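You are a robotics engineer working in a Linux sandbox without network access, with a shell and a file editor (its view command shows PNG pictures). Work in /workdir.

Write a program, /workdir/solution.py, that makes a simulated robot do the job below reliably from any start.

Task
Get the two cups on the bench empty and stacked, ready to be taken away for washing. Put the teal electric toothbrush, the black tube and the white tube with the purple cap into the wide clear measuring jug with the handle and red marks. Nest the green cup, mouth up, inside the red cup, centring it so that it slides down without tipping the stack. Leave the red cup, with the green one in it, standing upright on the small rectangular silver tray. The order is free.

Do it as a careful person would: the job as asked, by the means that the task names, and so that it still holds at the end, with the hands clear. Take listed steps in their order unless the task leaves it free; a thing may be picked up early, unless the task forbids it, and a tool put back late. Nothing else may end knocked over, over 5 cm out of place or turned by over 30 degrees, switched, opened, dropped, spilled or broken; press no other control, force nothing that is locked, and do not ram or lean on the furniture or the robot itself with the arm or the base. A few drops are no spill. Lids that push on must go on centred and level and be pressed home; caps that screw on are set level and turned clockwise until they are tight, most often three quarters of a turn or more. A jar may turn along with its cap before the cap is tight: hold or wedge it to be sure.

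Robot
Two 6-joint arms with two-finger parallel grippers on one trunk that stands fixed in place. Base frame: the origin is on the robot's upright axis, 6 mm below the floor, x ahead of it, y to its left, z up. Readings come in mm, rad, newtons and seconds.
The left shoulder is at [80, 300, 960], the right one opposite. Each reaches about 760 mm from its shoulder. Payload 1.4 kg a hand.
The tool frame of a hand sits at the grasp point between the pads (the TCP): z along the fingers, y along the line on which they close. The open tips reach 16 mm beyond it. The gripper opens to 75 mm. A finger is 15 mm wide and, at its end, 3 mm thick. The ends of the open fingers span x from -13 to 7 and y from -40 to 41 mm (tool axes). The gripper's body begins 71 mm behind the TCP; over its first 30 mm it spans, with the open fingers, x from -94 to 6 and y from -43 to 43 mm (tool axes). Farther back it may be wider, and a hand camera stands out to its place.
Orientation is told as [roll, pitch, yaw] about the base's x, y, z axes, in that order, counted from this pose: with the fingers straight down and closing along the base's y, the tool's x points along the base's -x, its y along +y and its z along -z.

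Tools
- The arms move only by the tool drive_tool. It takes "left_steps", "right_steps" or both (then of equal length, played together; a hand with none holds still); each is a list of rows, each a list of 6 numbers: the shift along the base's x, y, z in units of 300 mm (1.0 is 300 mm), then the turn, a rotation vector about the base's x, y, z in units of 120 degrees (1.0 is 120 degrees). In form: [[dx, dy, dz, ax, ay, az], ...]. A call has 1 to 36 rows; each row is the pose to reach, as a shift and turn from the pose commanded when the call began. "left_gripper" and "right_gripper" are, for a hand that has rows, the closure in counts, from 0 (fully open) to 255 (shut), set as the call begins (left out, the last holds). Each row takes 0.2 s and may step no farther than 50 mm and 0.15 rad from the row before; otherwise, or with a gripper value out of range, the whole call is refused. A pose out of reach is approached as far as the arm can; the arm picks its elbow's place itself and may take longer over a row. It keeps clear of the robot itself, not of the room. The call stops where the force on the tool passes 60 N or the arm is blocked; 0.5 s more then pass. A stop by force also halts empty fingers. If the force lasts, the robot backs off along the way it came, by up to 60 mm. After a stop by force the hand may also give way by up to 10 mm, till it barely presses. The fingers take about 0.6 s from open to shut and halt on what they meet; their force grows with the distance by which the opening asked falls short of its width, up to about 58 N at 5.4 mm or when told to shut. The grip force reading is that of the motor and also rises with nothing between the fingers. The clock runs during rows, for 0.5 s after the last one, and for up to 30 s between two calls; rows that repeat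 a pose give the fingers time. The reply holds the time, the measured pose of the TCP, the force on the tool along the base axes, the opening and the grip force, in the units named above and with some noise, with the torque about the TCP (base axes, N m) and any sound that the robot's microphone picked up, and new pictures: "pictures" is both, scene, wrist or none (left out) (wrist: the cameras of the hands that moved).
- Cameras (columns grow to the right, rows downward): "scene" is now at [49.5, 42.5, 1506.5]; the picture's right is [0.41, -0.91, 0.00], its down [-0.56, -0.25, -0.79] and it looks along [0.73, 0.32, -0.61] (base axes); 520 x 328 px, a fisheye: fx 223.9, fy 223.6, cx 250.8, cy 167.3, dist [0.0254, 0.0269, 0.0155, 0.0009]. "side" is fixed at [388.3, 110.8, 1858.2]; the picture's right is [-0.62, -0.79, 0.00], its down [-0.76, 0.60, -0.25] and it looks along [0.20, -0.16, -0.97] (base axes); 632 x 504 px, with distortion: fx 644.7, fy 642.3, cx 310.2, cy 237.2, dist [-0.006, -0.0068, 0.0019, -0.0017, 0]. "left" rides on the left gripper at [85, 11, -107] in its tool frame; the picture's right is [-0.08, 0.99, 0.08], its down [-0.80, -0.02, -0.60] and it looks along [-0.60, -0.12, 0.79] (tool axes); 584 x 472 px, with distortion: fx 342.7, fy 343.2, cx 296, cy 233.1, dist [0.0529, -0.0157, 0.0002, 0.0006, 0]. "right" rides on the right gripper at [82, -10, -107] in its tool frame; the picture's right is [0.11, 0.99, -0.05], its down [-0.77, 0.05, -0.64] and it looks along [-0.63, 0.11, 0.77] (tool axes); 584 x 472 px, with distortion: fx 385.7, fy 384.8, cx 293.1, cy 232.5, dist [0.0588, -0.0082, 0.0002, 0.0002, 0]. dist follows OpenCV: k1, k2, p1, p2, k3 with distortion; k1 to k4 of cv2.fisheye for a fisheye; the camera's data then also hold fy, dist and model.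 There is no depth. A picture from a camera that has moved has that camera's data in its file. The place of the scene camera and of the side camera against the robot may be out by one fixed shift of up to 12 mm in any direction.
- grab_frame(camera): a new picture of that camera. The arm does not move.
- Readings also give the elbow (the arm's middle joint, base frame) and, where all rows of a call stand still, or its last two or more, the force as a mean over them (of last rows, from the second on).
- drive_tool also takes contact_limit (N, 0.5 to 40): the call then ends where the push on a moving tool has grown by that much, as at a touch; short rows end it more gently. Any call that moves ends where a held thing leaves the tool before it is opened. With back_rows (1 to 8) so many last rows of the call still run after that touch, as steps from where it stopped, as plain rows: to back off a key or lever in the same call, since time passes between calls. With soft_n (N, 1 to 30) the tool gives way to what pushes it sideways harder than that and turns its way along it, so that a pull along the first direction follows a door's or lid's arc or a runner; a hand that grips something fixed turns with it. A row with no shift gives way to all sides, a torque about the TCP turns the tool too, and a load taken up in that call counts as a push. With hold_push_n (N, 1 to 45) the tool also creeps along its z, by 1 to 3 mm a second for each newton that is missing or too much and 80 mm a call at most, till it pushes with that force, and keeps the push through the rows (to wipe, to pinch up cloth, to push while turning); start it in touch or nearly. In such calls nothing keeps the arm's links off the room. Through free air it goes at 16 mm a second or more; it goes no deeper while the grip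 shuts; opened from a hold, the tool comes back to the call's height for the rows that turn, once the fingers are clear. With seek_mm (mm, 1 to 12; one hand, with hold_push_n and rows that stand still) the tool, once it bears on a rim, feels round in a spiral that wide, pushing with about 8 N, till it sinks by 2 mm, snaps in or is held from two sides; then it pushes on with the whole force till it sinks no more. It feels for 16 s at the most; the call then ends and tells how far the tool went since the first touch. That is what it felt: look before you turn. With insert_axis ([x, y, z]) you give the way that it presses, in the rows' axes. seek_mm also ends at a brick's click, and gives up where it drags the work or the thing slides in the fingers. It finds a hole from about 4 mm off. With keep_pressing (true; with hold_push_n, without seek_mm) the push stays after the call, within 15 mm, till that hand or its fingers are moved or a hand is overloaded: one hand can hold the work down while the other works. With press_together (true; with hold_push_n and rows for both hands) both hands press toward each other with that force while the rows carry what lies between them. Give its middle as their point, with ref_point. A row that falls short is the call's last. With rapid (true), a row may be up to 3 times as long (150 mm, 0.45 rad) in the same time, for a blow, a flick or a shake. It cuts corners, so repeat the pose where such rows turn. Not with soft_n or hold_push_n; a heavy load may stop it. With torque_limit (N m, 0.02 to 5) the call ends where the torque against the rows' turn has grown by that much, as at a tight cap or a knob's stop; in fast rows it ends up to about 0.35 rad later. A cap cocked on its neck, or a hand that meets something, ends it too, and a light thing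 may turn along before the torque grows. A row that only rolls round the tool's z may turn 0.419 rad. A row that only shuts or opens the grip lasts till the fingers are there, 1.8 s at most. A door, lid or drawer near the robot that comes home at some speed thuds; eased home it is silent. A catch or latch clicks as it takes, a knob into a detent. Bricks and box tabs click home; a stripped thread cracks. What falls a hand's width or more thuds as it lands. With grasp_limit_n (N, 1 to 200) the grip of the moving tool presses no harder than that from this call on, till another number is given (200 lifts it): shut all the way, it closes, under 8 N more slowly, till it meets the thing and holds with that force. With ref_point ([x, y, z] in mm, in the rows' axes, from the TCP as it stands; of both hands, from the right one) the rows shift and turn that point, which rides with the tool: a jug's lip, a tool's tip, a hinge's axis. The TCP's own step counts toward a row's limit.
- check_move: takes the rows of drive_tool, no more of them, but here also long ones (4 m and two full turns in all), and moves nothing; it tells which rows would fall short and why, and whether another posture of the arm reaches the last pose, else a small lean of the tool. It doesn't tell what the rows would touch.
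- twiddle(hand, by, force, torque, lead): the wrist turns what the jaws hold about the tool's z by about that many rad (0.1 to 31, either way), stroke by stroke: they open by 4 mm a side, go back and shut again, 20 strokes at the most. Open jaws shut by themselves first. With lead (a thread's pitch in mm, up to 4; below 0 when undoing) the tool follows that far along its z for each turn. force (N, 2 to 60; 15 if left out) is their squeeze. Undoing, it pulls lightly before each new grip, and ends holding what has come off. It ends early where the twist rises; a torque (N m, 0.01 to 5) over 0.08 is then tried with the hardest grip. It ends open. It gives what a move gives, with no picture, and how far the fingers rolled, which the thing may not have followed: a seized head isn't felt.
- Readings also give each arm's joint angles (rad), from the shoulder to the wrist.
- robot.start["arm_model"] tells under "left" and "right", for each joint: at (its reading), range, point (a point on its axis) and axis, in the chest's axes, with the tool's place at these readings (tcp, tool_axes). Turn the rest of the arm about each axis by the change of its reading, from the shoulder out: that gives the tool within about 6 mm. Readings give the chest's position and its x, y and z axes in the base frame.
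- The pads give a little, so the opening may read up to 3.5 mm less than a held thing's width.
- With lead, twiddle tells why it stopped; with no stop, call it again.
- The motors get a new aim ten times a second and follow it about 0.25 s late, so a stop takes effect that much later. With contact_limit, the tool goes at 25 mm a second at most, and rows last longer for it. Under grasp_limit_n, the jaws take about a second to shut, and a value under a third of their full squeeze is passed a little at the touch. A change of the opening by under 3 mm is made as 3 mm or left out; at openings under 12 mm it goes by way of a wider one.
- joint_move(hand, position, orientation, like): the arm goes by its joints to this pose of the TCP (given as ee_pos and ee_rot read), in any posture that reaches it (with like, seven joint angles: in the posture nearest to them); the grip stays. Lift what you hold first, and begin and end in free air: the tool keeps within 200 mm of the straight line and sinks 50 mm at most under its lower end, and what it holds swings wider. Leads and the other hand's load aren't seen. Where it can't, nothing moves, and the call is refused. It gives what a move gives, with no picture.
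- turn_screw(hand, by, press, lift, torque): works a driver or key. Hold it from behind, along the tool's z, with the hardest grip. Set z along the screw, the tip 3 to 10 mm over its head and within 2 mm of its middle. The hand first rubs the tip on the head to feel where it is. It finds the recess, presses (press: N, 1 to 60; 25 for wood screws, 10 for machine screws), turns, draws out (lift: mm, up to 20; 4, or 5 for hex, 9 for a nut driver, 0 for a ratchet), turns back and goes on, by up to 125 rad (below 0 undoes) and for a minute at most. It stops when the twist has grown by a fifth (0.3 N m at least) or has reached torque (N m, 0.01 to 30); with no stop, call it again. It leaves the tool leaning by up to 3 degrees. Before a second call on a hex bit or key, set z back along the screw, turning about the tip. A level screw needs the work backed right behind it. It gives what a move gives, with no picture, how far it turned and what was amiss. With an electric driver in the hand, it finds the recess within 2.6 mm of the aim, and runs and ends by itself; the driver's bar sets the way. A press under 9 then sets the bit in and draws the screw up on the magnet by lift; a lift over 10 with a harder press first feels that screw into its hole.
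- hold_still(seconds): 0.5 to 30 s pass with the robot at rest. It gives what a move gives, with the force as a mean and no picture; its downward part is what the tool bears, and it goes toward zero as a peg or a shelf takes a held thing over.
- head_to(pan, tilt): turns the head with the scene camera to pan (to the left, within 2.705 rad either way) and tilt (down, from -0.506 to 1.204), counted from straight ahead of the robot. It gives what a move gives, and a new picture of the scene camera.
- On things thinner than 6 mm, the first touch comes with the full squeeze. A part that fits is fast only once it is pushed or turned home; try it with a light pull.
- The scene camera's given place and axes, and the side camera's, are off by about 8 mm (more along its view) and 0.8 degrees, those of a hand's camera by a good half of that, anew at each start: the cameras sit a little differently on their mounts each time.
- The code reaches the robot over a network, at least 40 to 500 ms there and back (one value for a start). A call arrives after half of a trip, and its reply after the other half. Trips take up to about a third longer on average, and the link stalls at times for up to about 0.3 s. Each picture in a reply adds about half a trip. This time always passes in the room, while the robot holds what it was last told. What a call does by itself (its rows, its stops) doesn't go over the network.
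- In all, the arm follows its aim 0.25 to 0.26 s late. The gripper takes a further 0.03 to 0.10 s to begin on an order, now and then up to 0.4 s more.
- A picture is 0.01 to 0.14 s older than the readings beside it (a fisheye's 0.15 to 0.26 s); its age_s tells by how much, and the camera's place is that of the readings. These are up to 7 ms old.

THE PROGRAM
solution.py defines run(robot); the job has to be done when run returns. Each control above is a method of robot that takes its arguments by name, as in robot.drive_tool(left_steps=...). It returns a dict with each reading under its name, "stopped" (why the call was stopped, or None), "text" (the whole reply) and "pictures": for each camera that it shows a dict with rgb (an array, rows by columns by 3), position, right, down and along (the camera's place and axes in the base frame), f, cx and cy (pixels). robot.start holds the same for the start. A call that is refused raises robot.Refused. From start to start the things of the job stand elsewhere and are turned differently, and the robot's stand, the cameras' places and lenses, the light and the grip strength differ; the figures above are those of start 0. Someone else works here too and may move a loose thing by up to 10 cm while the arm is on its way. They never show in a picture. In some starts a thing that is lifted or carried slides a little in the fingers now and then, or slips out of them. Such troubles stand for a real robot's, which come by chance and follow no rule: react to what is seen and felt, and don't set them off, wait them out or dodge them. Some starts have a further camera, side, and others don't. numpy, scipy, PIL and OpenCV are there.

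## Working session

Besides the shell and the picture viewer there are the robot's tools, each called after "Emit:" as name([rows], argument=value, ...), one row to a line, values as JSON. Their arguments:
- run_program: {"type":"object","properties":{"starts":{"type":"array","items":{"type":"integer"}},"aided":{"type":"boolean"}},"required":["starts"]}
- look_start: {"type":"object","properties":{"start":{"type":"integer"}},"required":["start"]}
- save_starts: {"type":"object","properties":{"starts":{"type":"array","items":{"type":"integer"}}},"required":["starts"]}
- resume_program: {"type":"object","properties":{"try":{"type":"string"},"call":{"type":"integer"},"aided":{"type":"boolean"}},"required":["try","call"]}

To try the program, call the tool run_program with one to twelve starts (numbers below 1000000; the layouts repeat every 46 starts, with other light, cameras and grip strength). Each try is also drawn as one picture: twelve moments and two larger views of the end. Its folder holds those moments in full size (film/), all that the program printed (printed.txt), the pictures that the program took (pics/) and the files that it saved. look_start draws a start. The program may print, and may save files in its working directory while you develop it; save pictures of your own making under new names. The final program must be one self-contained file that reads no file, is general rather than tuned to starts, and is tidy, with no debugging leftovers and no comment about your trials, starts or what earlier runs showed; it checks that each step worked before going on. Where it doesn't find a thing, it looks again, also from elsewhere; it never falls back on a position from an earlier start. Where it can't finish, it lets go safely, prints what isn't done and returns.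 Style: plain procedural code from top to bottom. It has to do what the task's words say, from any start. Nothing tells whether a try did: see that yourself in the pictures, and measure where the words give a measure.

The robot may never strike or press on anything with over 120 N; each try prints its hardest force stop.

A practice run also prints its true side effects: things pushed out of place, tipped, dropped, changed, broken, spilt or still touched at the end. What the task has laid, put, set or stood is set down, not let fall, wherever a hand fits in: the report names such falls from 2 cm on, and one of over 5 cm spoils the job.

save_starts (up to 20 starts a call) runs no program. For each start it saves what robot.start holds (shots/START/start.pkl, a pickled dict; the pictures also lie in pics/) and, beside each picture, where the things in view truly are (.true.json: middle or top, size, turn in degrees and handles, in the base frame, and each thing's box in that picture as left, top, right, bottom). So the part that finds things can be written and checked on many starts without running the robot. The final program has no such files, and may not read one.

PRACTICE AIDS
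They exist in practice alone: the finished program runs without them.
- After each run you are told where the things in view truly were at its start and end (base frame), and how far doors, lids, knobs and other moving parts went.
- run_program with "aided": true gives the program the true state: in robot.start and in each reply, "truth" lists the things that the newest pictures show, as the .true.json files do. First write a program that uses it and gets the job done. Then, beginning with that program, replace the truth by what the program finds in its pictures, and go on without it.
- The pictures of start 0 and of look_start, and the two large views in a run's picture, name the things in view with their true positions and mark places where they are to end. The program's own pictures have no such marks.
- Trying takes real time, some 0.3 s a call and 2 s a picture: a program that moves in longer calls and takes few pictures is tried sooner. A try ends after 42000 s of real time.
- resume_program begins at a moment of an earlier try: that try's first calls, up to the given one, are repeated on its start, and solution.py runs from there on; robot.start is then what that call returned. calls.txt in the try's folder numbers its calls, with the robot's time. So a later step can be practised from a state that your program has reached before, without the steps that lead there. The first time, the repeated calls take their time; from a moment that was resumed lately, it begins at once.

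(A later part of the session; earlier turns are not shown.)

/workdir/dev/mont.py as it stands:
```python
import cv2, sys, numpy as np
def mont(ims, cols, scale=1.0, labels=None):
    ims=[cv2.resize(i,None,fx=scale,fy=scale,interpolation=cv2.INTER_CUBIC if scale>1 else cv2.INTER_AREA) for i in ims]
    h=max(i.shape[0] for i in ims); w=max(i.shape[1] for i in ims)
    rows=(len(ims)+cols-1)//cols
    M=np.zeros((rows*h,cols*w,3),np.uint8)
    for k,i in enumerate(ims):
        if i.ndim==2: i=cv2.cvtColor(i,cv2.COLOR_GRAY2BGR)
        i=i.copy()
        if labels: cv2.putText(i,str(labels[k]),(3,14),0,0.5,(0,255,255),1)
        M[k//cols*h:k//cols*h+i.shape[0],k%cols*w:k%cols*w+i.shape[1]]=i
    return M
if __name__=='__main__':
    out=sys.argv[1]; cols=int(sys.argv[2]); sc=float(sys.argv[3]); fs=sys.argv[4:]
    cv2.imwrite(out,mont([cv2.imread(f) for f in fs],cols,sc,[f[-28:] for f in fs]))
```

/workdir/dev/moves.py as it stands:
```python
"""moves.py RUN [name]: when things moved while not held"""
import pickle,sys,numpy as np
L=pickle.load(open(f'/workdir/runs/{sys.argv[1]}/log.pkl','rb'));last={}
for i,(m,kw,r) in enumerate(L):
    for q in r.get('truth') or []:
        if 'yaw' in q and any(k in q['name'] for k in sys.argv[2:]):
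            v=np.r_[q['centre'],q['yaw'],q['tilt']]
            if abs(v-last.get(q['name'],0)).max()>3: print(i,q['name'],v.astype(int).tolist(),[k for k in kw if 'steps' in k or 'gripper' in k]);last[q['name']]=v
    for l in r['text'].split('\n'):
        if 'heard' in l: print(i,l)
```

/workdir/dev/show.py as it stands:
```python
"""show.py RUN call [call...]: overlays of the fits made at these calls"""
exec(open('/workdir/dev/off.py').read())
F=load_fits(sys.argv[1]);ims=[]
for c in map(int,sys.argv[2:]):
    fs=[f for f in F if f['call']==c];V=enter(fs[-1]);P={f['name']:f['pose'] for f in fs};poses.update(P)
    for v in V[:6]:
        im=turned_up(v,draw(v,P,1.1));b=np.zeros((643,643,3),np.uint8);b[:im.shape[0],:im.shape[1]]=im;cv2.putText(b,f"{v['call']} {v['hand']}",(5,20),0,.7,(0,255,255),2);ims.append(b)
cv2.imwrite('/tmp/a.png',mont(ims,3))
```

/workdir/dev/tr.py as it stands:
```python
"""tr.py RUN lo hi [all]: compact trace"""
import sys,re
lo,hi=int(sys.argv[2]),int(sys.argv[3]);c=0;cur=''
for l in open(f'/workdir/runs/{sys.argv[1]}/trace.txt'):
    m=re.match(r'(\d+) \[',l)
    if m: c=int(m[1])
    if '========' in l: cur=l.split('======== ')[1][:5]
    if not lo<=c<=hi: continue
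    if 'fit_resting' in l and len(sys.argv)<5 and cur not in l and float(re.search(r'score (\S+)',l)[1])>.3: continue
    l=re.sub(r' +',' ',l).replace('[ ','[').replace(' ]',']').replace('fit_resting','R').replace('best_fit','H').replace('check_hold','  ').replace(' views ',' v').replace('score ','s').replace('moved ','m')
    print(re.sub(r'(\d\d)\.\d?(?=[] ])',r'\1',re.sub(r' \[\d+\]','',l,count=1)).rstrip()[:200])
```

Emit:
run_program(starts=[27,28,29,30,31,32,33,34,35,26], aided=true)

```text
start 27: the program ran to its end; ended at 1023 s after 412 calls; force stops 0; side effects: none; picture: runs/030_start27/film.png
truly, at the start (base frame, mm): electric toothbrush middle [554.0, 77.0, 937.0], turned 108.0 degrees; measuring jug middle [674.0, -99.0, 901.0], turned 113.0 degrees; face wash tube middle [696.0, 69.0, 929.0], turned 80.0 degrees; hair gel tube middle [537.0, -88.0, 891.0], turned 61.0 degrees; rinse mug middle [554.0, 77.0, 871.0], turned 108.0 degrees; red cup middle [696.0, 69.0, 876.0], turned 80.0 degrees; jewellery tray middle [538.0, 265.0, 837.0], turned -11.0 degrees; gold bangle middle [598.0, 426.0, 834.0], turned 94.0 degrees; silver locket middle [592.0, 505.0, 835.0], turned 94.0 degrees; polish drawer middle [613.0, 424.0, 707.0], slid to 0.0 (shut 0.0, open 240.0); toothbrush head middle [561.0, 80.0, 1034.0], turned to 0.0 degrees (shut 0.0, open 360.0); wide middle drawer middle [648.0, -77.0, 725.0], slid to 0.0 (shut 0.0, open 240.0); water beaker middle [795.0, 400.0, 894.0], turned 94.0 degrees; brush drawer middle [613.0, 424.0, 557.0], slid to 0.0 (shut 0.0, open 240.0); roller drawer middle [651.0, -581.0, 707.0], slid to 33.2 (shut 0.0, open 240.0); lipstick cap middle [807.0, -186.0, 880.0], turned -86.0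 degrees
truly, at the end (base frame, mm): electric toothbrush middle [675.0, -134.0, 936.0], turned 87.0 degrees; measuring jug middle [674.0, -99.0, 901.0], turned 113.0 degrees; face wash tube middle [658.0, -101.0, 928.0], turned 64.0 degrees; hair gel tube middle [695.0, -106.0, 895.0], turned 96.0 degrees; rinse mug middle [544.0, 269.0, 880.0], turned 114.0 degrees; red cup middle [543.0, 269.0, 880.0], turned 80.0 degrees; jewellery tray middle [539.0, 266.0, 837.0], turned -11.0 degrees; toothbrush head middle [682.0, -135.0, 1033.0], turned to 0.0 degrees (shut 0.0, open 360.0); gold bangle middle [598.0, 426.0, 834.0], turned 94.0 degrees; silver locket middle [592.0, 505.0, 835.0], turned 94.0 degrees
truly, parts that move: polish drawer slides from 0 (shut) to 240 (open) mm: 0 at the start, 0 to 0 on the way, 0 at the end; toothbrush head turns from 0 (shut) to 360 (open) degrees: 0 at the start, 0 to 0 on the way, 0 at the end; wide middle drawer slides from 0 (shut) to 240 (open) mm: 0 at the start, 0 to 0 on the way, 0 at the end; brush drawer slides from 0 (shut) to 240 (open) mm: 0 at the start, 0 to 0 on the way, 0 at the end; roller drawer slides from 0 (shut) to 240 (open) mm: 33.2 at the start, 33.2 to 33.2 on the way, 33.2 at the end; toothbrush button slides from 0 (shut) to 3 (open) mm: -0 at the start, -0 to -0 on the way, -0 at the end; hair dryer switch turns from 0 (shut) to 50 (open) degrees: -0 at the start, -0 to -0 on the way, -0 at the end; wax heat dial turns from 0 (shut) to 140 (open) degrees: 0 at the start, 0 to 0 on the way, 0 at the end
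Trouble: not seen where expected: green cup @324
Done.

start 28: the program ran to its end; ended at 995 s after 385 calls; force stops 0; side effects: none; picture: runs/030_start28/film.png
truly, at the start (base frame, mm): electric toothbrush middle [562.0, -22.0, 934.0], turned 105.0 degrees; measuring jug middle [618.0, -298.0, 898.0], turned -81.0 degrees; face wash tube middle [715.0, -74.0, 925.0], turned 82.0 degrees; hair gel tube middle [527.0, -172.0, 888.0], turned 129.0 degrees; rinse mug middle [562.0, -23.0, 868.0], turned 105.0 degrees; red cup middle [715.0, -74.0, 873.0], turned 82.0 degrees; jewellery tray middle [601.0, 209.0, 833.0], turned 118.0 degrees; gold bangle middle [612.0, 360.0, 830.0], turned 88.0 degrees; silver locket middle [615.0, 440.0, 831.0], turned 88.0 degrees; polish drawer middle [627.0, 357.0, 703.0], slid to 0.0 (shut 0.0, open 240.0); wide middle drawer middle [606.0, -145.0, 722.0], slid to 0.0 (shut 0.0, open 240.0); lipstick cap middle [727.0, -206.0, 877.0], turned -117.0 degrees; lipstick middle [727.0, -206.0, 859.0], turned -117.0 degrees; red nail tips middle [739.0, -385.0, 839.0], turned -139.0 degrees; toothbrush head middle [569.0, -21.0, 1030.0], turned to 0.0 degrees (shut 0.0, open 360.0); brush drawer middle [627.0, 357.0, 553.0], slid to 0.0 (shut 0.0, open 240.0)
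truly, at the end (base frame, mm): electric toothbrush middle [600.0, -263.0, 933.0], turned 74.0 degrees; measuring jug middle [618.0, -298.0, 898.0], turned -81.0 degrees; face wash tube middle [599.0, -301.0, 924.0], turned 139.0 degrees; hair gel tube middle [630.0, -280.0, 892.0], turned 94.0 degrees; rinse mug middle [613.0, 212.0, 877.0], turned 138.0 degrees; red cup middle [613.0, 212.0, 877.0], turned 101.0 degrees; jewellery tray middle [609.0, 214.0, 833.0], turned 123.0 degrees; toothbrush head middle [608.0, -265.0, 1029.0], turned to 0.0 degrees (shut 0.0, open 360.0); toothbrush button middle [618.0, -268.0, 924.0], slid to -0.0 (shut 0.0, open 3.0); gold bangle middle [612.0, 360.0, 830.0], turned 88.0 degrees; silver locket middle [615.0, 440.0, 831.0], turned 88.0 degrees; lipstick cap middle [727.0, -206.0, 877.0], turned -117.0 degrees; lipstick middle [727.0, -206.0, 859.0], turned -117.0 degrees
truly, parts that move: polish drawer slides from 0 (shut) to 240 (open) mm: 0 at the start, 0 to 0 on the way, 0 at the end; wide middle drawer slides from 0 (shut) to 240 (open) mm: 0 at the start, 0 to 0 on the way, 0 at the end; toothbrush head turns from 0 (shut) to 360 (open) degrees: 0 at the start, 0 to 0 on the way, 0 at the end; brush drawer slides from 0 (shut) to 240 (open) mm: 0 at the start, 0 to 0 on the way, 0 at the end; roller drawer slides from 0 (shut) to 240 (open) mm: 0 at the start, 0 to 0 on the way, 0 at the end; toothbrush button slides from 0 (shut) to 3 (open) mm: -0 at the start, -0 to -0 on the way, -0 at the end; wax heat dial turns from 0 (shut) to 140 (open) degrees: 0 at the start, 0 to 0 on the way, 0 at the end; hair dryer switch turns from 0 (shut) to 50 (open) degrees: -0 at the start, -0 to -0 on the way, -0 at the end
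Done.

start 29: the program ran to its end; ended at 917 s after 352 calls; force stops 0; side effects: none; picture: runs/030_start29/film.png
truly, at the start (base frame, mm): electric toothbrush middle [504.0, 133.0, 936.0], turned 105.0 degrees; measuring jug middle [637.0, -161.0, 900.0], turned 105.0 degrees; face wash tube middle [649.0, 92.0, 927.0], turned 96.0 degrees; hair gel tube middle [485.0, 64.0, 890.0], turned 120.0 degrees; rinse mug middle [504.0, 133.0, 870.0], turned 105.0 degrees; red cup middle [649.0, 92.0, 875.0], turned 96.0 degrees; jewellery tray middle [490.0, 296.0, 835.0], turned 77.0 degrees; toothbrush button middle [521.0, 137.0, 927.0], slid to -0.0 (shut 0.0, open 3.0); toothbrush head middle [511.0, 135.0, 1032.0], turned to 0.0 degrees (shut 0.0, open 360.0); gold bangle middle [575.0, 468.0, 832.0], turned 92.0 degrees; polish drawer middle [551.0, 464.0, 705.0], slid to 39.2 (shut 0.0, open 240.0); silver locket middle [573.0, 547.0, 833.0], turned 92.0 degrees; wide middle drawer middle [607.0, -37.0, 724.0], slid to 0.0 (shut 0.0, open 240.0); roller drawer middle [624.0, -539.0, 705.0], slid to 0.0 (shut 0.0, open 240.0); lipstick cap middle [761.0, -152.0, 878.0], turned -88.0 degrees; lipstick middle [761.0, -152.0, 861.0], turned -88.0 degrees
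truly, at the end (base frame, mm): electric toothbrush middle [622.0, -159.0, 935.0], turned 63.0 degrees; measuring jug middle [637.0, -161.0, 900.0], turned 105.0 degrees; face wash tube middle [629.0, -199.0, 926.0], turned 147.0 degrees; hair gel tube middle [658.0, -168.0, 894.0], turned 104.0 degrees; rinse mug middle [497.0, 286.0, 879.0], turned 111.0 degrees; red cup middle [497.0, 286.0, 879.0], turned -177.0 degrees; jewellery tray middle [495.0, 295.0, 835.0], turned 78.0 degrees; toothbrush head middle [629.0, -163.0, 1031.0], turned to 0.0 degrees (shut 0.0, open 360.0); toothbrush button middle [638.0, -167.0, 926.0], slid to -0.0 (shut 0.0, open 3.0); gold bangle middle [575.0, 468.0, 832.0], turned 92.0 degrees; silver locket middle [573.0, 547.0, 833.0], turned 92.0 degrees
truly, parts that move: toothbrush button slides from 0 (shut) to 3 (open) mm: -0 at the start, -0 to -0 on the way, -0 at the end; toothbrush head turns from 0 (shut) to 360 (open) degrees: 0 at the start, 0 to 0 on the way, 0 at the end; polish drawer slides from 0 (shut) to 240 (open) mm: 39.2 at the start, 39.2 to 39.2 on the way, 39.2 at the end; wide middle drawer slides from 0 (shut) to 240 (open) mm: 0 at the start, 0 to 0 on the way, 0 at the end; roller drawer slides from 0 (shut) to 240 (open) mm: 0 at the start, 0 to 0 on the way, 0 at the end; hair dryer switch turns from 0 (shut) to 50 (open) degrees: -0 at the start, -0 to -0 on the way, -0 at the end; wax heat dial turns from 0 (shut) to 140 (open) degrees: 0 at the start, 0 to 0 on the way, 0 at the end; roller heater switch turns from 0 (shut) to 50 (open) degrees: -0 at the start, -0 to -0 on the way, -0 at the end
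Trouble: the green cup slipped out of the fingers @257
Done.

start 30: the program ran to its end; ended at 1408 s after 510 calls; force stops 0; side effects: none; picture: runs/030_start30/film.png
truly, at the start (base frame, mm): electric toothbrush middle [537.0, -13.0, 925.0], turned 78.0 degrees; measuring jug middle [633.0, -220.0, 889.0], turned 103.0 degrees; face wash tube middle [665.0, -57.0, 916.0], turned 100.0 degrees; hair gel tube middle [489.0, -137.0, 879.0], turned 171.0 degrees; rinse mug middle [537.0, -13.0, 859.0], turned 78.0 degrees; red cup middle [665.0, -57.0, 864.0], turned 100.0 degrees; jewellery tray middle [714.0, 120.0, 824.0], turned 71.0 degrees; gold bangle middle [641.0, 314.0, 821.0], turned 85.0 degrees; silver locket middle [648.0, 394.0, 822.0], turned 85.0 degrees; wide middle drawer middle [609.0, -190.0, 713.0], slid to 0.0 (shut 0.0, open 240.0); polish drawer middle [656.0, 310.0, 695.0], slid to 0.0 (shut 0.0, open 240.0); toothbrush head middle [544.0, -14.0, 1021.0], turned to 0.0 degrees (shut 0.0, open 360.0); lipstick cap middle [749.0, -323.0, 868.0], turned -95.0 degrees; lipstick middle [749.0, -323.0, 850.0], turned -95.0 degrees; red nail tips middle [767.0, -400.0, 830.0], turned -95.0 degrees; brush drawer middle [656.0, 310.0, 545.0], slid to 0.0 (shut 0.0, open 240.0)
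truly, at the end (base frame, mm): electric toothbrush middle [661.0, -219.0, 916.0], turned 95.0 degrees; measuring jug middle [634.0, -219.0, 889.0], turned 103.0 degrees; face wash tube middle [622.0, -256.0, 915.0], turned 127.0 degrees; hair gel tube middle [673.0, -240.0, 885.0], turned 69.0 degrees; rinse mug middle [729.0, 122.0, 868.0], turned 51.0 degrees; red cup middle [728.0, 121.0, 868.0], turned 122.0 degrees; jewellery tray middle [724.0, 119.0, 824.0], turned 70.0 degrees; toothbrush button middle [671.0, -217.0, 900.0], slid to -0.0 (shut 0.0, open 3.0); toothbrush head middle [718.0, -221.0, 994.0], turned to -432.1 degrees (shut 0.0, open 360.0); gold bangle middle [641.0, 314.0, 821.0], turned 85.0 degrees; silver locket middle [648.0, 394.0, 822.0], turned 85.0 degrees; lipstick cap middle [749.0, -323.0, 868.0], turned -95.0 degrees
truly, parts that move: wide middle drawer slides from 0 (shut) to 240 (open) mm: 0 at the start, 0 to 0 on the way, 0 at the end; polish drawer slides from 0 (shut) to 240 (open) mm: 0 at the start, 0 to 0 on the way, 0 at the end; toothbrush head turns from 0 (shut) to 360 (open) degrees: 0 at the start, -432.1 to 0 on the way, -432.1 at the end; brush drawer slides from 0 (shut) to 240 (open) mm: 0 at the start, 0 to 0 on the way, 0 at the end; toothbrush button slides from 0 (shut) to 3 (open) mm: -0 at the start, -0 to -0 on the way, -0 at the end; hair dryer switch turns from 0 (shut) to 50 (open) degrees: -0 at the start, -0 to -0 on the way, -0 at the end; wax heat dial turns from 0 (shut) to 140 (open) degrees: 0 at the start, 0 to 0 on the way, 0 at the end; roller heater switch turns from 0 (shut) to 50 (open) degrees: -0 at the start, -0 to -0 on the way, -0 at the end
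Trouble: the red cup doesn't go in @300
Trouble: the green cup slipped out of the fingers @438
Done.

start 31: the program ran to its end; ended at 900 s after 341 calls; force stops 0; side effects: none; picture: runs/030_start31/film.png
truly, at the start (base frame, mm): electric toothbrush middle [550.0, -38.0, 927.0], turned 102.0 degrees; measuring jug middle [653.0, -226.0, 891.0], turned -91.0 degrees; face wash tube middle [686.0, -80.0, 918.0], turned 102.0 degrees; hair gel tube middle [532.0, -192.0, 881.0], turned -11.0 degrees; rinse mug middle [550.0, -38.0, 861.0], turned 102.0 degrees; red cup middle [686.0, -80.0, 866.0], turned 102.0 degrees; jewellery tray middle [575.0, 180.0, 826.0], turned -120.0 degrees; gold bangle middle [610.0, 370.0, 823.0], turned 89.0 degrees; silver locket middle [612.0, 450.0, 824.0], turned 89.0 degrees; polish drawer middle [585.0, 368.0, 697.0], slid to 40.8 (shut 0.0, open 240.0); wide middle drawer middle [617.0, -135.0, 715.0], slid to 0.0 (shut 0.0, open 240.0); nail polish middle [572.0, 482.0, 682.0], turned -90.0 degrees; toothbrush head middle [557.0, -36.0, 1023.0], turned to 0.0 degrees (shut 0.0, open 360.0); lipstick cap middle [743.0, -283.0, 870.0], turned -44.0 degrees; lipstick middle [743.0, -283.0, 852.0], turned -44.0 degrees; wax tin middle [778.0, -213.0, 851.0], turned -107.0 degrees
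truly, at the end (base frame, mm): electric toothbrush middle [633.0, -190.0, 926.0], turned 54.0 degrees; measuring jug middle [653.0, -226.0, 891.0], turned -91.0 degrees; face wash tube middle [633.0, -229.0, 917.0], turned 136.0 degrees; hair gel tube middle [664.0, -202.0, 885.0], turned -81.0 degrees; rinse mug middle [558.0, 164.0, 870.0], turned 120.0 degrees; red cup middle [559.0, 164.0, 870.0], turned 120.0 degrees; jewellery tray middle [570.0, 180.0, 826.0], turned -121.0 degrees; toothbrush head middle [639.0, -195.0, 1022.0], turned to 0.2 degrees (shut 0.0, open 360.0); gold bangle middle [610.0, 370.0, 823.0], turned 89.0 degrees; silver locket middle [612.0, 450.0, 824.0], turned 89.0 degrees; lipstick cap middle [743.0, -283.0, 870.0], turned -44.0 degrees
truly, parts that move: polish drawer slides from 0 (shut) to 240 (open) mm: 40.8 at the start, 40.8 to 40.8 on the way, 40.8 at the end; wide middle drawer slides from 0 (shut) to 240 (open) mm: 0 at the start, 0 to 0 on the way, 0 at the end; toothbrush head turns from 0 (shut) to 360 (open) degrees: 0 at the start, 0 to 0.2 on the way, 0.2 at the end; toothbrush button slides from 0 (shut) to 3 (open) mm: -0 at the start, -0 to -0 on the way, -0 at the end; hair dryer switch turns from 0 (shut) to 50 (open) degrees: -0 at the start, -0 to -0 on the way, -0 at the end; wax heat dial turns from 0 (shut) to 140 (open) degrees: 0 at the start, 0 to 0 on the way, 0 at the end; roller heater switch turns from 0 (shut) to 50 (open) degrees: -0 at the start, -0 to -0 on the way, -0 at the end; cleaner start button slides from 0 (shut) to 3 (open) mm: -0 at the start, -0 to -0 on the way, -0 at the end
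Done.

start 32: the program ran to its end; ended at 847 s after 326 calls; force stops 0; side effects: none; picture: runs/030_start32/film.png
truly, at the start (base frame, mm): electric toothbrush middle [544.0, -17.0, 938.0], turned 101.0 degrees; measuring jug middle [622.0, -301.0, 902.0], turned -124.0 degrees; face wash tube middle [660.0, 6.0, 930.0], turned 117.0 degrees; hair gel tube middle [585.0, -133.0, 892.0], turned -94.0 degrees; rinse mug middle [544.0, -17.0, 872.0], turned 101.0 degrees; red cup middle [660.0, 6.0, 877.0], turned 117.0 degrees; jewellery tray middle [575.0, 164.0, 838.0], turned 168.0 degrees; gold bangle middle [559.0, 437.0, 835.0], turned 97.0 degrees; silver locket middle [550.0, 516.0, 836.0], turned 97.0 degrees; polish drawer middle [575.0, 436.0, 708.0], slid to 0.0 (shut 0.0, open 240.0); wide middle drawer middle [597.0, -67.0, 726.0], slid to 35.7 (shut 0.0, open 240.0); toothbrush head middle [551.0, -15.0, 1035.0], turned to 0.0 degrees (shut 0.0, open 360.0); hair roller middle [638.0, -505.0, 701.0], turned -78.0 degrees; water beaker middle [770.0, 319.0, 895.0], turned 97.0 degrees; lipstick cap middle [776.0, -203.0, 881.0], turned -141.0 degrees; lipstick middle [776.0, -203.0, 863.0], turned -141.0 degrees
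truly, at the end (base frame, mm): electric toothbrush middle [624.0, -314.0, 937.0], turned 104.0 degrees; measuring jug middle [622.0, -301.0, 902.0], turned -124.0 degrees; face wash tube middle [613.0, -280.0, 929.0], turned 43.0 degrees; hair gel tube middle [654.0, -292.0, 896.0], turned -100.0 degrees; rinse mug middle [577.0, 159.0, 881.0], turned 109.0 degrees; red cup middle [577.0, 159.0, 881.0], turned 112.0 degrees; jewellery tray middle [574.0, 163.0, 838.0], turned 168.0 degrees; toothbrush head middle [631.0, -313.0, 1034.0], turned to 0.0 degrees (shut 0.0, open 360.0); gold bangle middle [559.0, 437.0, 835.0], turned 97.0 degrees; silver locket middle [550.0, 516.0, 836.0], turned 97.0 degrees
truly, parts that move: polish drawer slides from 0 (shut) to 240 (open) mm: 0 at the start, 0 to 0 on the way, 0 at the end; wide middle drawer slides from 0 (shut) to 240 (open) mm: 35.7 at the start, 35.7 to 35.7 on the way, 35.7 at the end; toothbrush head turns from 0 (shut) to 360 (open) degrees: 0 at the start, 0 to 0 on the way, 0 at the end; roller drawer slides from 0 (shut) to 240 (open) mm: 41.6 at the start, 41.6 to 41.6 on the way, 41.6 at the end; toothbrush button slides from 0 (shut) to 3 (open) mm: -0 at the start, -0 to -0 on the way, -0 at the end; hair dryer switch turns from 0 (shut) to 50 (open) degrees: -0 at the start, -0 to -0 on the way, -0 at the end; wax heat dial turns from 0 (shut) to 140 (open) degrees: 0 at the start, 0 to 0 on the way, 0 at the end; cleaner start button slides from 0 (shut) to 3 (open) mm: -0 at the start, -0 to -0 on the way, -0 at the end
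Done.

start 33: the program ran to its end; ended at 899 s after 358 calls; force stops 0; side effects: none; picture: runs/030_start33/film.png
truly, at the start (base frame, mm): electric toothbrush middle [540.0, -70.0, 929.0], turned 76.0 degrees; measuring jug middle [629.0, -269.0, 893.0], turned -97.0 degrees; face wash tube middle [687.0, -73.0, 920.0], turned 91.0 degrees; hair gel tube middle [539.0, -216.0, 883.0], turned -122.0 degrees; rinse mug middle [540.0, -70.0, 863.0], turned 76.0 degrees; red cup middle [687.0, -73.0, 868.0], turned 91.0 degrees; jewellery tray middle [530.0, 103.0, 828.0], turned -92.0 degrees; gold bangle middle [636.0, 330.0, 825.0], turned 83.0 degrees; silver locket middle [645.0, 409.0, 826.0], turned 83.0 degrees; wide middle drawer middle [591.0, -174.0, 717.0], slid to 0.0 (shut 0.0, open 240.0); polish drawer middle [620.0, 329.0, 699.0], slid to 31.2 (shut 0.0, open 240.0); toothbrush head middle [547.0, -72.0, 1025.0], turned to 0.0 degrees (shut 0.0, open 360.0); red nail tips middle [698.0, -384.0, 834.0], turned -127.0 degrees; lipstick cap middle [722.0, -281.0, 872.0], turned -100.0 degrees; lipstick middle [722.0, -281.0, 854.0], turned -100.0 degrees; plum nail tips middle [726.0, -527.0, 834.0], turned -97.0 degrees
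truly, at the end (base frame, mm): electric toothbrush middle [614.0, -228.0, 928.0], turned 17.0 degrees; measuring jug middle [629.0, -269.0, 893.0], turned -97.0 degrees; face wash tube middle [614.0, -270.0, 919.0], turned 140.0 degrees; hair gel tube middle [651.0, -256.0, 887.0], turned -87.0 degrees; rinse mug middle [532.0, 95.0, 872.0], turned 92.0 degrees; red cup middle [531.0, 96.0, 872.0], turned 92.0 degrees; jewellery tray middle [533.0, 100.0, 828.0], turned -92.0 degrees; toothbrush head middle [616.0, -235.0, 1024.0], turned to -5.9 degrees (shut 0.0, open 360.0); gold bangle middle [636.0, 330.0, 825.0], turned 83.0 degrees; silver locket middle [645.0, 409.0, 826.0], turned 83.0 degrees; lipstick cap middle [722.0, -281.0, 872.0], turned -100.0 degrees; lipstick middle [722.0, -281.0, 854.0], turned -100.0 degrees; red nail tips middle [698.0, -384.0, 834.0], turned -127.0 degrees; wide middle drawer middle [591.0, -174.0, 717.0], slid to 0.0 (shut 0.0, open 240.0)
truly, parts that move: wide middle drawer slides from 0 (shut) to 240 (open) mm: 0 at the start, 0 to 0 on the way, 0 at the end; polish drawer slides from 0 (shut) to 240 (open) mm: 31.2 at the start, 31.2 to 31.2 on the way, 31.2 at the end; toothbrush head turns from 0 (shut) to 360 (open) degrees: 0 at the start, -6.5 to 0 on the way, -5.9 at the end; extractor timer turns from 0 (shut) to 180 (open) degrees: 0 at the start, 0 to 0 on the way, 0 at the end; toothbrush button slides from 0 (shut) to 3 (open) mm: -0 at the start, -0 to -0 on the way, -0 at the end; roller drawer slides from 0 (shut) to 240 (open) mm: 42.6 at the start, 42.6 to 42.6 on the way, 42.6 at the end; hair dryer switch turns from 0 (shut) to 50 (open) degrees: -0 at the start, -0 to -0 on the way, -0 at the end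; wax heat dial turns from 0 (shut) to 140 (open) degrees: 0 at the start, 0 to 0 on the way, 0 at the end
Trouble: the green cup slipped out of the fingers @260
Done.

start 34: the program ran to its end; ended at 1563 s after 546 calls; force stops 0; side effects: none; picture: runs/030_start34/film.png
truly, at the start (base frame, mm): electric toothbrush middle [561.0, -96.0, 925.0], turned 88.0 degrees; measuring jug middle [637.0, -390.0, 889.0], turned 3.0 degrees; face wash tube middle [699.0, -81.0, 916.0], turned 75.0 degrees; hair gel tube middle [616.0, -240.0, 879.0], turned -141.0 degrees; rinse mug middle [561.0, -96.0, 859.0], turned 88.0 degrees; red cup middle [699.0, -81.0, 864.0], turned 75.0 degrees; jewellery tray middle [694.0, 171.0, 824.0], turned -69.0 degrees; gold bangle middle [596.0, 390.0, 821.0], turned 94.0 degrees; nail polish cap middle [547.0, 327.0, 714.0], turned -78.0 degrees; nail polish cap middle [551.0, 287.0, 714.0], turned -81.0 degrees; nail polish cap middle [547.0, 374.0, 714.0], turned -91.0 degrees; nail polish cap middle [543.0, 413.0, 714.0], turned -88.0 degrees; nail polish cap middle [497.0, 458.0, 714.0], turned -99.0 degrees; nail polish middle [551.0, 287.0, 680.0], turned -81.0 degrees; nail polish middle [547.0, 327.0, 680.0], turned -78.0 degrees; silver locket middle [591.0, 470.0, 822.0], turned 94.0 degrees
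truly, at the end (base frame, mm): electric toothbrush middle [619.0, -369.0, 924.0], turned 79.0 degrees; measuring jug middle [637.0, -390.0, 889.0], turned 3.0 degrees; face wash tube middle [601.0, -406.0, 915.0], turned 111.0 degrees; hair gel tube middle [642.0, -398.0, 883.0], turned -115.0 degrees; rinse mug middle [688.0, 202.0, 868.0], turned 108.0 degrees; red cup middle [688.0, 203.0, 868.0], turned 72.0 degrees; jewellery tray middle [696.0, 171.0, 824.0], turned -69.0 degrees; toothbrush head middle [627.0, -370.0, 1020.0], turned to 0.0 degrees (shut 0.0, open 360.0); gold bangle middle [596.0, 390.0, 821.0], turned 94.0 degrees; silver locket middle [591.0, 470.0, 822.0], turned 94.0 degrees
truly, parts that move: toothbrush head turns from 0 (shut) to 360 (open) degrees: 0 at the start, 0 to 0 on the way, 0 at the end; wide middle drawer slides from 0 (shut) to 240 (open) mm: 32.6 at the start, 32.6 to 32.6 on the way, 32.6 at the end; polish drawer slides from 0 (shut) to 240 (open) mm: 47.8 at the start, 47.8 to 47.8 on the way, 47.8 at the end; toothbrush button slides from 0 (shut) to 3 (open) mm: -0 at the start, -0 to -0 on the way, -0 at the end; hair dryer switch turns from 0 (shut) to 50 (open) degrees: -0 at the start, -0 to -0 on the way, -0 at the end; curling wand switch turns from 0 (shut) to 50 (open) degrees: -0 at the start, -0 to -0 on the way, -0 at the end; roller drawer slides from 0 (shut) to 240 (open) mm: 0 at the start, 0 to 0 on the way, 0 at the end; cleaner start button slides from 0 (shut) to 3 (open) mm: -0 at the start, -0 to -0 on the way, -0 at the end
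Trouble: not seen where expected: jug @162
Trouble: not seen where expected: jug @184
Trouble: not seen where expected: jug @207
Trouble: not seen where expected: jug @230
Trouble: not seen where expected: jug @252
Trouble: not seen where expected: jug @274
Trouble: not seen where expected: tray @413
Trouble: not seen where expected: red cup @478
Done.

start 35: the program ran to its end; ended at 1254 s after 562 calls; force stops 0; side effects: none; picture: runs/030_start35/film.png
truly, at the start (base frame, mm): electric toothbrush middle [547.0, -86.0, 935.0], turned 105.0 degrees; measuring jug middle [583.0, -395.0, 899.0], turned -147.0 degrees; face wash tube middle [662.0, -123.0, 927.0], turned 85.0 degrees; hair gel tube middle [593.0, -219.0, 889.0], turned 5.0 degrees; rinse mug middle [547.0, -86.0, 869.0], turned 105.0 degrees; red cup middle [662.0, -123.0, 874.0], turned 85.0 degrees; jewellery tray middle [602.0, 132.0, 835.0], turned 84.0 degrees; gold bangle middle [631.0, 350.0, 832.0], turned 86.0 degrees; silver locket middle [636.0, 430.0, 833.0], turned 86.0 degrees; wide middle drawer middle [575.0, -153.0, 723.0], slid to 38.7 (shut 0.0, open 240.0); toothbrush head middle [554.0, -84.0, 1032.0], turned to 0.0 degrees (shut 0.0, open 360.0); lipstick cap middle [701.0, -269.0, 878.0], turned -63.0 degrees; lipstick middle [701.0, -269.0, 860.0], turned -63.0 degrees; polish drawer middle [646.0, 346.0, 705.0], slid to 0.0 (shut 0.0, open 240.0); brush drawer middle [603.0, 349.0, 555.0], slid to 43.8 (shut 0.0, open 240.0); eye pencil middle [569.0, 285.0, 523.0], turned -96.0 degrees
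truly, at the end (base frame, mm): electric toothbrush middle [583.0, -362.0, 934.0], turned 26.0 degrees; measuring jug middle [583.0, -395.0, 899.0], turned -147.0 degrees; face wash tube middle [578.0, -408.0, 926.0], turned 119.0 degrees; hair gel tube middle [615.0, -389.0, 893.0], turned 82.0 degrees; rinse mug middle [546.0, -88.0, 869.0], turned 104.0 degrees; red cup middle [581.0, -206.0, 874.0], turned 48.0 degrees; jewellery tray middle [602.0, 126.0, 835.0], turned 84.0 degrees; toothbrush head middle [586.0, -369.0, 1031.0], turned to 0.0 degrees (shut 0.0, open 360.0); toothbrush button middle [591.0, -378.0, 926.0], slid to -0.0 (shut 0.0, open 3.0); gold bangle middle [631.0, 350.0, 832.0], turned 86.0 degrees; silver locket middle [636.0, 430.0, 833.0], turned 86.0 degrees; lipstick cap middle [701.0, -269.0, 878.0], turned -63.0 degrees; lipstick middle [701.0, -269.0, 860.0], turned -63.0 degrees
truly, parts that move: wide middle drawer slides from 0 (shut) to 240 (open) mm: 38.7 at the start, 38.7 to 38.7 on the way, 38.7 at the end; toothbrush head turns from 0 (shut) to 360 (open) degrees: 0 at the start, 0 to 0 on the way, 0 at the end; polish drawer slides from 0 (shut) to 240 (open) mm: 0 at the start, 0 to 0 on the way, 0 at the end; brush drawer slides from 0 (shut) to 240 (open) mm: 43.8 at the start, 43.8 to 43.8 on the way, 43.8 at the end; roller drawer slides from 0 (shut) to 240 (open) mm: 31.7 at the start, 31.7 to 31.7 on the way, 31.7 at the end; toothbrush button slides from 0 (shut) to 3 (open) mm: -0 at the start, -0 to -0 on the way, -0 at the end; hair dryer switch turns from 0 (shut) to 50 (open) degrees: -0 at the start, -0 to -0 on the way, -0 at the end; wax heat dial turns from 0 (shut) to 140 (open) degrees: 0 at the start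, 0 to 0 on the way, 0 at the end
Trouble: the red cup doesn't go in @345
Trouble: the red cup doesn't go in @377
Trouble: the red cup doesn't go in @404
Trouble: the red cup doesn't go in @438
Trouble: the red cup doesn't go in @472
Trouble: the red cup doesn't go in @495
Trouble: the red cup doesn't go in @508
Trouble: the red cup doesn't go in @520
Trouble: the red cup doesn't go in @532
Not done: the red cup in the tray, the green cup in the red cup

start 26: the program ran to its end; ended at 822 s after 298 calls; force stops 0; side effects: none; picture: runs/030_start26/film.png
truly, at the start (base frame, mm): electric toothbrush middle [531.0, 117.0, 919.0], turned 96.0 degrees; measuring jug middle [686.0, -149.0, 883.0], turned 91.0 degrees; face wash tube middle [676.0, 65.0, 910.0], turned 104.0 degrees; hair gel tube middle [503.0, -31.0, 873.0], turned -130.0 degrees; rinse mug middle [531.0, 117.0, 853.0], turned 96.0 degrees; red cup middle [676.0, 65.0, 858.0], turned 104.0 degrees; jewellery tray middle [620.0, 230.0, 818.0], turned -75.0 degrees; gold bangle middle [570.0, 450.0, 815.0], turned 94.0 degrees; toothbrush head middle [539.0, 118.0, 1015.0], turned to 0.0 degrees (shut 0.0, open 360.0); polish drawer middle [553.0, 446.0, 689.0], slid to 32.6 (shut 0.0, open 240.0); silver locket middle [564.0, 529.0, 816.0], turned 94.0 degrees; hair roller middle [611.0, -494.0, 682.0], turned -80.0 degrees; wide middle drawer middle [589.0, -55.0, 707.0], slid to 35.2 (shut 0.0, open 240.0); hair roller middle [607.0, -544.0, 682.0], turned -86.0 degrees; red nail tips middle [775.0, -283.0, 824.0], turned -112.0 degrees; water beaker middle [769.0, 408.0, 875.0], turned 94.0 degrees
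truly, at the end (base frame, mm): electric toothbrush middle [668.0, -150.0, 918.0], turned 63.0 degrees; measuring jug middle [686.0, -150.0, 883.0], turned 92.0 degrees; face wash tube middle [672.0, -188.0, 909.0], turned 147.0 degrees; hair gel tube middle [705.0, -161.0, 877.0], turned -88.0 degrees; rinse mug middle [624.0, 228.0, 862.0], turned 111.0 degrees; red cup middle [624.0, 227.0, 862.0], turned 146.0 degrees; jewellery tray middle [620.0, 230.0, 818.0], turned -75.0 degrees; toothbrush head middle [675.0, -154.0, 1014.0], turned to 0.0 degrees (shut 0.0, open 360.0); toothbrush button middle [684.0, -159.0, 909.0], slid to -0.0 (shut 0.0, open 3.0); wide middle drawer middle [589.0, -55.0, 707.0], slid to 35.2 (shut 0.0, open 240.0); lipstick cap middle [783.0, -161.0, 862.0], turned -86.0 degrees; lipstick middle [783.0, -161.0, 844.0], turned -86.0 degrees; wax tin middle [826.0, -60.0, 843.0], turned -85.0 degrees; red nail tips middle [775.0, -283.0, 824.0], turned -112.0 degrees; hair dryer middle [860.0, 151.0, 846.0], turned -86.0 degrees
truly, parts that move: toothbrush head turns from 0 (shut) to 360 (open) degrees: 0 at the start, 0 to 0 on the way, 0 at the end; polish drawer slides from 0 (shut) to 240 (open) mm: 32.6 at the start, 32.6 to 32.6 on the way, 32.6 at the end; wide middle drawer slides from 0 (shut) to 240 (open) mm: 35.2 at the start, 35.2 to 35.2 on the way, 35.2 at the end; roller drawer slides from 0 (shut) to 240 (open) mm: 41.9 at the start, 41.9 to 41.9 on the way, 41.9 at the end; toothbrush button slides from 0 (shut) to 3 (open) mm: -0 at the start, -0 to -0 on the way, -0 at the end; hair dryer switch turns from 0 (shut) to 50 (open) degrees: -0 at the start, -0 to -0 on the way, -0 at the end; wax heat dial turns from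 0 (shut) to 140 (open) degrees: 0 at the start, 0 to 0 on the way, 0 at the end; roller heater switch turns from 0 (shut) to 50 (open) degrees: -0 at the start, -0 to -0 on the way, -0 at the end
Trouble: the left arm: out of reach @297
Trouble: the left arm: out of reach @298
Done.
```

```bash
cd /workdir && (for s in 35 34; do python3 dev/replay.py 030_start$s >/dev/null & done; wait; for s in 30 29; do python3 dev/replay.py 030_start$s > /dev/null & done; wait) ; python3 dev/tr.py 030_start35 200 380 | cut -c1-150; python3 dev/moves.py 030_start35 'red cup' jewel | head -50
```

```text
202 R black [662 -123 926] tilt 0.0 err [0.3 -1.7 -0.4] ttilt 0 dyaw 0 s0.64 m1.5 v3
204 settle right miss [0.3 0.7 1.9] [0.2 -0.4 -0.2] lead [0.1 0.2 -0.1 -0.1 0.1 -0.] F [-3.5, -1.0, 0.8]
206 R black [662 -121 926] tilt 0.0 err [0. 0.4 -0.2] ttilt 0 dyaw 1 s0.62 m2.2 v2
208 set_fingers right 0 -> 56 F 15.6
210 settle right miss [-0.9 -1. -2.4] [-0.2 0.6 -0.1] lead [-0. -0.5 -0.5 -1.3 0.1 0.2] F [-6.7, -2.3, -4.8]
212 H black [662 -121 1033] tilt 0.7 err [-5.6 2.6 5.3] ttilt 1 dyaw -2 s0.64 m1.8 v2
212    False gap 56 hold [0.4 -3.8 175] h-90 p80
221 H black [575 -402 1086] tilt 0.8 err [-3.9 -1.2 -1.7] ttilt 1 dyaw -2 s0.63 m2.0 v3
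221    True gap 56 hold [-0. -5.4 176] h-88 p79
229 H black [577 -401 1080] tilt 0.5 err [-2. -2.5 -1.5] ttilt 1 dyaw -2 s0.68 m3.1 v2
229    False gap 56 hold [-0. -5.4 176] h-88 p79
232 H black [577 -401 1021] tilt 0.4 err [-2.7 -3. -0.9] ttilt 1 dyaw -2 s0.66 m2.5 v2
232    False gap 56 hold [-0. -5.4 176] h-88 p79
236 H black [576 -402 932] tilt 0.9 err [-1.7 -2.9 -0.] ttilt 2 dyaw -1 s0.54 m3.3 v2
236    False gap 56 hold [-0. -5.4 176] h-88 p79
238 set_fingers right 66 -> 65 F 0.5
242 R black [577 -407 925] tilt 0.0 err [-1.4 -0.8 -0.6] ttilt 0 dyaw 0 s0.73 m6.9 v2
242 plan_move ======== red cup right cost 13 width 9 [675 -153 913] h17 p65 stop None
243 set_fingers right 31 -> 31 F 0.0
246 R red c [663 -123 873] tilt 0.0 err [1.6 -1.2 -0.] ttilt 0 s0.70 m2.5 v1
253 R red c [663 -123 873] tilt 0.0 err [1. -1.7 -0.3] ttilt 0 s0.64 m2.5 v3
257 R red c [662 -125 873] tilt 0.0 err [0.3 -2.9 0.1] ttilt 0 s0.56 m1.4 v2
259 set_fingers right 0 -> 11 F 31.8
262 H red c [674 -121 902] tilt 8.7 err [-2.2 -1.6 4.] ttilt 8 s0.53 m21 v2
262    True gap 7.5 hold [13 -32 88] h23 p57
271 H red c [573 -218 905] tilt 1.1 err [-0.3 -2.2 0.3] ttilt 1 s0.68 m1.2 v3
271    True gap 7.5 hold [13 -32 89] h24 p57
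277 H red c [569 -219 896] tilt 0.2 err [-0.7 -1.8 0.5] ttilt 0 s0.65 m1.4 v2
277    False gap 7.3 hold [13 -32 89] h24 p57
284 H red c [570 -218 891] tilt 0.5 err [-0.4 -1.1 0.6] ttilt 0 s0.64 m1.2 v2
284    False gap 7.3 hold [13 -32 89] h24 p57
288 H red c [570 -218 879] tilt 0.3 err [-0.4 -1.5 1.] ttilt 0 s0.64 m1.0 v2
288    False gap 7.3 hold [13 -32 89] h24 p57
290 set_fingers right 16 -> 16 F 0.0
294 R red c [572 -218 872] tilt 0.0 err [-0.2 -1.7 -1.] ttilt 0 s0.68 m1.4 v2
294 plan_move ======== red cup right cost 13 width 9 [553 -190 912] h39 p65 stop None
295 set_fingers right 31 -> 31 F 0.0
297 R red c [573 -217 873] tilt 0.0 err [1.3 0. -0.6] ttilt 0 s0.61 m2.3 v1
302 R red c [572 -218 872] tilt 0.0 err [0.4 -1.5 -0.9] ttilt 0 s0.70 m0.7 v3
305 R red c [571 -219 873] tilt 0.0 err [-0.8 -1.9 0.] ttilt 0 s0.70 m1.6 v2
309 set_fingers right 0 -> 9.8 F 31.0
310 settle right miss [1.8 -0.4 2.5] [0.1 -0.6 -0.2] lead [0. -0.5 -0.3 -1.1 0. 0.] F [0.3, 0.0, -3.2]
312 H red c [571 -221 905] tilt 1.1 err [-1.1 -2.9 -0.] ttilt 1 s0.61 m3.3 v2
312    False gap 9.8 hold [-29 13 88] h71 p65
317 travel right miss [0.4 1.7 6.3] [0.6 -0.5 -0.2] lead [0. -0.5 -0.3 -1.1 0. 0.] F [-5.1, -4.0, -1.5]
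321 H red c [607 117 912] tilt 0.9 err [-12 7.1 8.1] ttilt 1 s0.54 m3.3 v3
321    True gap 9.8 hold [-32 11 88] h74 p65
326 H red c [602 114 897] tilt 0.4 err [-14 4.8 6.] ttilt 1 s0.51 m4.3 v2
326    False gap 9.6 hold [-32 11 88] h74 p65
333 settle right miss [0.4 0.6 2.9] [0.1 -0.3 -0.] lead [-0. 0.2 -1.2 0.1 -0.2 0.2] F [-7.9, -5.9, -0.7]
335 H red c [602 115 896] tilt 0.2 err [-14 3.2 6.6] ttilt 1 s0.49 m4.2 v2
335    False gap 9.6 hold [-32 11 88] h74 p65
336 glide right miss [3.4 2.2 13] [1. -1.4 -0.1] lead [-0. 0.2 -1.2 0.1 -0.2 0.2] F [-3.5, -2.1, 1.7]
342 settle right miss [5.1 3. 10] [1.3 -2.1 0.1] lead [-0. 0.2 -1.2 0.1 -0.2 0.2] F [6.3, 4.5, 5.3]
344 H red c [609 118 894] tilt 3.6 err [-12 2.2 4.4] ttilt 4 s0.47 m2.2 v2
344    False gap 9.4 hold [-32 11 88] h74 p65
Trouble: the red cup doesn't go in @345
352 H red c [604 119 906] tilt 1.5 err [-10 5.1 7.4] ttilt 2 s0.54 m3.8 v3
352    True gap 9.2 hold [-33 10 88] h73 p64
353 travel right miss [-3.6 -1.2 -7.3] [-0.5 1.1 0.1] lead [-0. 0.2 -1.2 0.1 -0.2 0.2] F [2.0, 2.3, -3.2]
360 H red c [599 108 897] tilt 0.4 err [-14 4.7 5.4] ttilt 1 s0.52 m4.9 v2
360    False gap 9.2 hold [-33 10 88] h73 p64
365 settle right miss [0.9 0.9 1.9] [0.3 -0.4 -0.] lead [-0. 0.3 -1. 0.2 -0.1 -0.] F [-0.8, -0.2, -0.8]
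367 H red c [599 110 895] tilt 0.7 err [-14 5.1 5.9] ttilt 1 s0.49 m4.2 v2
367    False gap 9.2 hold [-33 10 88] h73 p64
368 glide right miss [4. 2.8 12] [1.1 -1.5 0.1] lead [-0. 0.3 -1. 0.2 -0.1 -0.] F [1.8, 1.6, 2.4]
374 settle right miss [5.4 3.5 10] [1.4 -2.1 0.] lead [-0. 0.3 -1. 0.2 -0.1 -0.] F [5.0, 3.6, 4.0]
376 H red c [605 112 893] tilt 2.5 err [-13 4. 4.3] ttilt 4 s0.46 m3.8 v2
376    False gap 9.0 hold [-33 10 88] h73 p64
Trouble: the red cup doesn't go in @377
0 red cup [662, -123, 874, 85, 0] []
0 jewellery tray [602, 132, 835, 84, 0] []
259 red cup [666, -127, 875, 82, 1] ['right_steps', 'right_gripper']
260 red cup [676, -121, 899, 70, 8] ['right_steps']
266 red cup [573, -217, 906, 46, 1] ['right_steps']
273 red cup [572, -219, 900, 46, 1] ['right_steps']
275 red cup [570, -219, 896, 46, 0] ['right_steps']
278 red cup [568, -219, 891, 46, 0] ['right_steps']
285 red cup [567, -218, 877, 46, 0] ['right_steps']
289 red cup [572, -217, 875, 46, 1] ['right_steps']
291 red cup [572, -218, 874, 42, 0] ['right_steps']
309 red cup [570, -219, 875, 37, 1] ['right_steps', 'right_gripper']
310 red cup [572, -219, 906, 37, 1] ['right_steps']
316 red cup [583, 12, 917, 47, 1] ['right_steps']
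317 red cup [619, 109, 905, 48, 1] ['right_steps']
322 red cup [618, 109, 903, 43, 1] ['right_steps']
323 red cup [617, 109, 892, 43, 1] ['right_steps']
336 red cup [619, 113, 891, 44, 2] ['right_steps']
345 red cup [614, 113, 899, 44, 2] ['right_steps']
353 red cup [608, 103, 891, 44, 1] ['right_steps']
356 red cup [613, 103, 890, 44, 1] ['right_steps']
368 red cup [617, 106, 890, 44, 3] ['right_steps']
377 red cup [612, 104, 901, 45, 1] ['right_steps']
385 red cup [613, 102, 896, 46, 1] ['right_steps']
386 red cup [613, 103, 890, 46, 0] ['right_steps']
395 red cup [620, 106, 890, 46, 3] ['right_steps']
404 red cup [616, 104, 909, 47, 2] ['right_steps']
412 red cup [616, 100, 891, 53, 1] ['right_steps']
425 red cup [621, 103, 891, 53, 2] ['right_steps']
429 red cup [625, 105, 891, 53, 4] ['right_steps']
438 red cup [617, 101, 891, 54, 1] ['right_steps']
448 red cup [622, 99, 891, 51, 1] ['right_steps']
450 red cup [617, 98, 891, 52, 1] ['right_steps']
454 red cup [623, 102, 891, 52, 2] ['right_steps']
465 red cup [627, 105, 891, 52, 4] ['right_steps']
472 red cup [620, 102, 891, 52, 1] ['right_steps']
484 red cup [620, -67, 880, 49, 3] ['right_steps']
484 jewellery tray [602, 126, 835, 84, 0] ['right_steps']
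485 red cup [552, -218, 888, 44, 3] ['right_steps']
491 red cup [559, -244, 886, 28, 3] ['right_steps']
492 red cup [560, -244, 876, 28, 3] ['right_steps']
495 red cup [560, -244, 891, 28, 3] ['right_steps']
505 red cup [559, -244, 876, 27, 3] ['right_steps']
508 red cup [561, -244, 891, 27, 3] ['right_steps']
517 red cup [558, -245, 876, 28, 3] ['right_steps']
520 red cup [560, -245, 891, 28, 3] ['right_steps']
529 red cup [560, -244, 876, 28, 3] ['right_steps']
532 red cup [562, -244, 890, 28, 3] ['right_steps']
533 red cup [567, -213, 879, 43, 6] ['right_steps']
534 red cup [584, -210, 880, 44, 10] ['right_steps']
```

```bash
cd /workdir && python3 dev/tr.py 030_start35 0 45 all | cut -c1-150;  python3 dev/tr.py 030_start35 313 326 all | cut -c1-150; python3 dev/tr.py 030_start35 486 510 | cut -c1-150; python3 dev/show.py 030_start35 321 ; python3 -c "
import cv2;a=cv2.imread('/tmp/a.png');cv2.imwrite('/tmp/a.png',cv2.resize(a,None,fx=.8,fy=.8,interpolation=cv2.INTER_AREA))"
```

```text
315 R green [548 -86 869] tilt 0.0 err [0.8 -1.4 0.9] ttilt 0 s0.46 m1.3 v1
315 R tray [607 134 830] tilt 0.0 err [4.7 1.3 -4.7] ttilt 0 s0.61 m3.3 v1
317 travel right miss [0.4 1.7 6.3] [0.6 -0.5 -0.2] lead [0. -0.5 -0.3 -1.1 0. 0.] F [-5.1, -4.0, -1.5]
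321 H red c [607 117 912] tilt 0.9 err [-12 7.1 8.1] ttilt 1 s0.54 m3.3 v3
321    True gap 9.8 hold [-32 11 88] h74 p65
321 R tray [605 133 831] tilt 0.0 err [3.3 0.2 -2.8] ttilt 0 s0.57 m1.2 v3
321 R tray [605 133 832] tilt 0.0 err [3.4 0.9 -2.6] ttilt 0 s0.58 m20 v3
326 H red c [602 114 897] tilt 0.4 err [-14 4.8 6.] ttilt 1 s0.51 m4.3 v2
326    False gap 9.6 hold [-32 11 88] h74 p65
326 R tray [604 132 832] tilt 0.0 err [2.4 -0.4 -2.1] ttilt 0 s0.61 m1.3 v2
490 H red c [552 -218 887] tilt 3.0 err [-1.4 -2.6 -0.6] ttilt 3 s0.65 m5.6 v3
490    True gap 7.5 hold [-32 12 89] h72 p57
491 travel right miss [-10 0.4 -15] [0.3 3.4 0.3] lead [0.1 0.8 -0.1 1.3 -0.2 0.5] F [-0.1, -0.3, 1.1]
492 glide right miss [-9.2 1.6 -17] [0.2 3.7 -0.1] lead [0.1 0.8 -0.1 1.3 -0.2 0.5] F [-0.2, -0.7, 1.3]
492 settle right miss [-9.2 1.6 -17] [0.2 3.7 -0.1] lead [0.1 0.8 -0.1 1.3 -0.2 0.5] F [-0.2, -0.7, 1.3]
494 H red c [557 -244 876] tilt 3.1 err [-2.5 -1.3 0.5] ttilt 3 s0.66 m1.1 v2
494    False gap 7.5 hold [-32 12 89] h72 p57
495 glide right miss [-9.4 0. -10] [0.2 3.1 -0.2] lead [0.1 0.8 -0.1 1.3 -0.2 0.5] F [0.6, -0.5, -3.5]
Trouble: the red cup doesn't go in @495
499 travel right miss [-9.4 0. -10] [0.2 3.1 -0.2] lead [0.1 0.8 -0.1 1.3 -0.2 0.5] F [0.0, 0.0, -3.3]
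503 H red c [560 -245 890] tilt 2.6 err [-0.3 -2.8 0.1] ttilt 3 s0.65 m1.6 v3
503    True gap 7.3 hold [-32 11 89] h72 p56
504 travel right miss [-9.4 0.7 -10] [0.3 2.9 -0.1] lead [0.1 0.8 -0.1 1.3 -0.2 0.5] F [-2.9, -0.8, -2.5]
505 glide right miss [-10 0.9 -17] [0.3 3.3 -0.2] lead [0.1 0.8 -0.1 1.3 -0.2 0.5] F [-1.9, -0.3, 0.5]
505 settle right miss [-10 0.9 -17] [0.3 3.3 -0.2] lead [0.1 0.8 -0.1 1.3 -0.2 0.5] F [-1.9, -0.3, 0.5]
507 H red c [557 -245 876] tilt 3.2 err [-2.1 -2.1 0.7] ttilt 3 s0.62 m1.1 v2
507    False gap 7.3 hold [-32 11 89] h72 p56
508 glide right miss [-8.3 1.1 -10] [0.3 3. -0.2] lead [0.1 0.8 -0.1 1.3 -0.2 0.5] F [-0.5, 0.3, -2.7]
Trouble: the red cup doesn't go in @508
```

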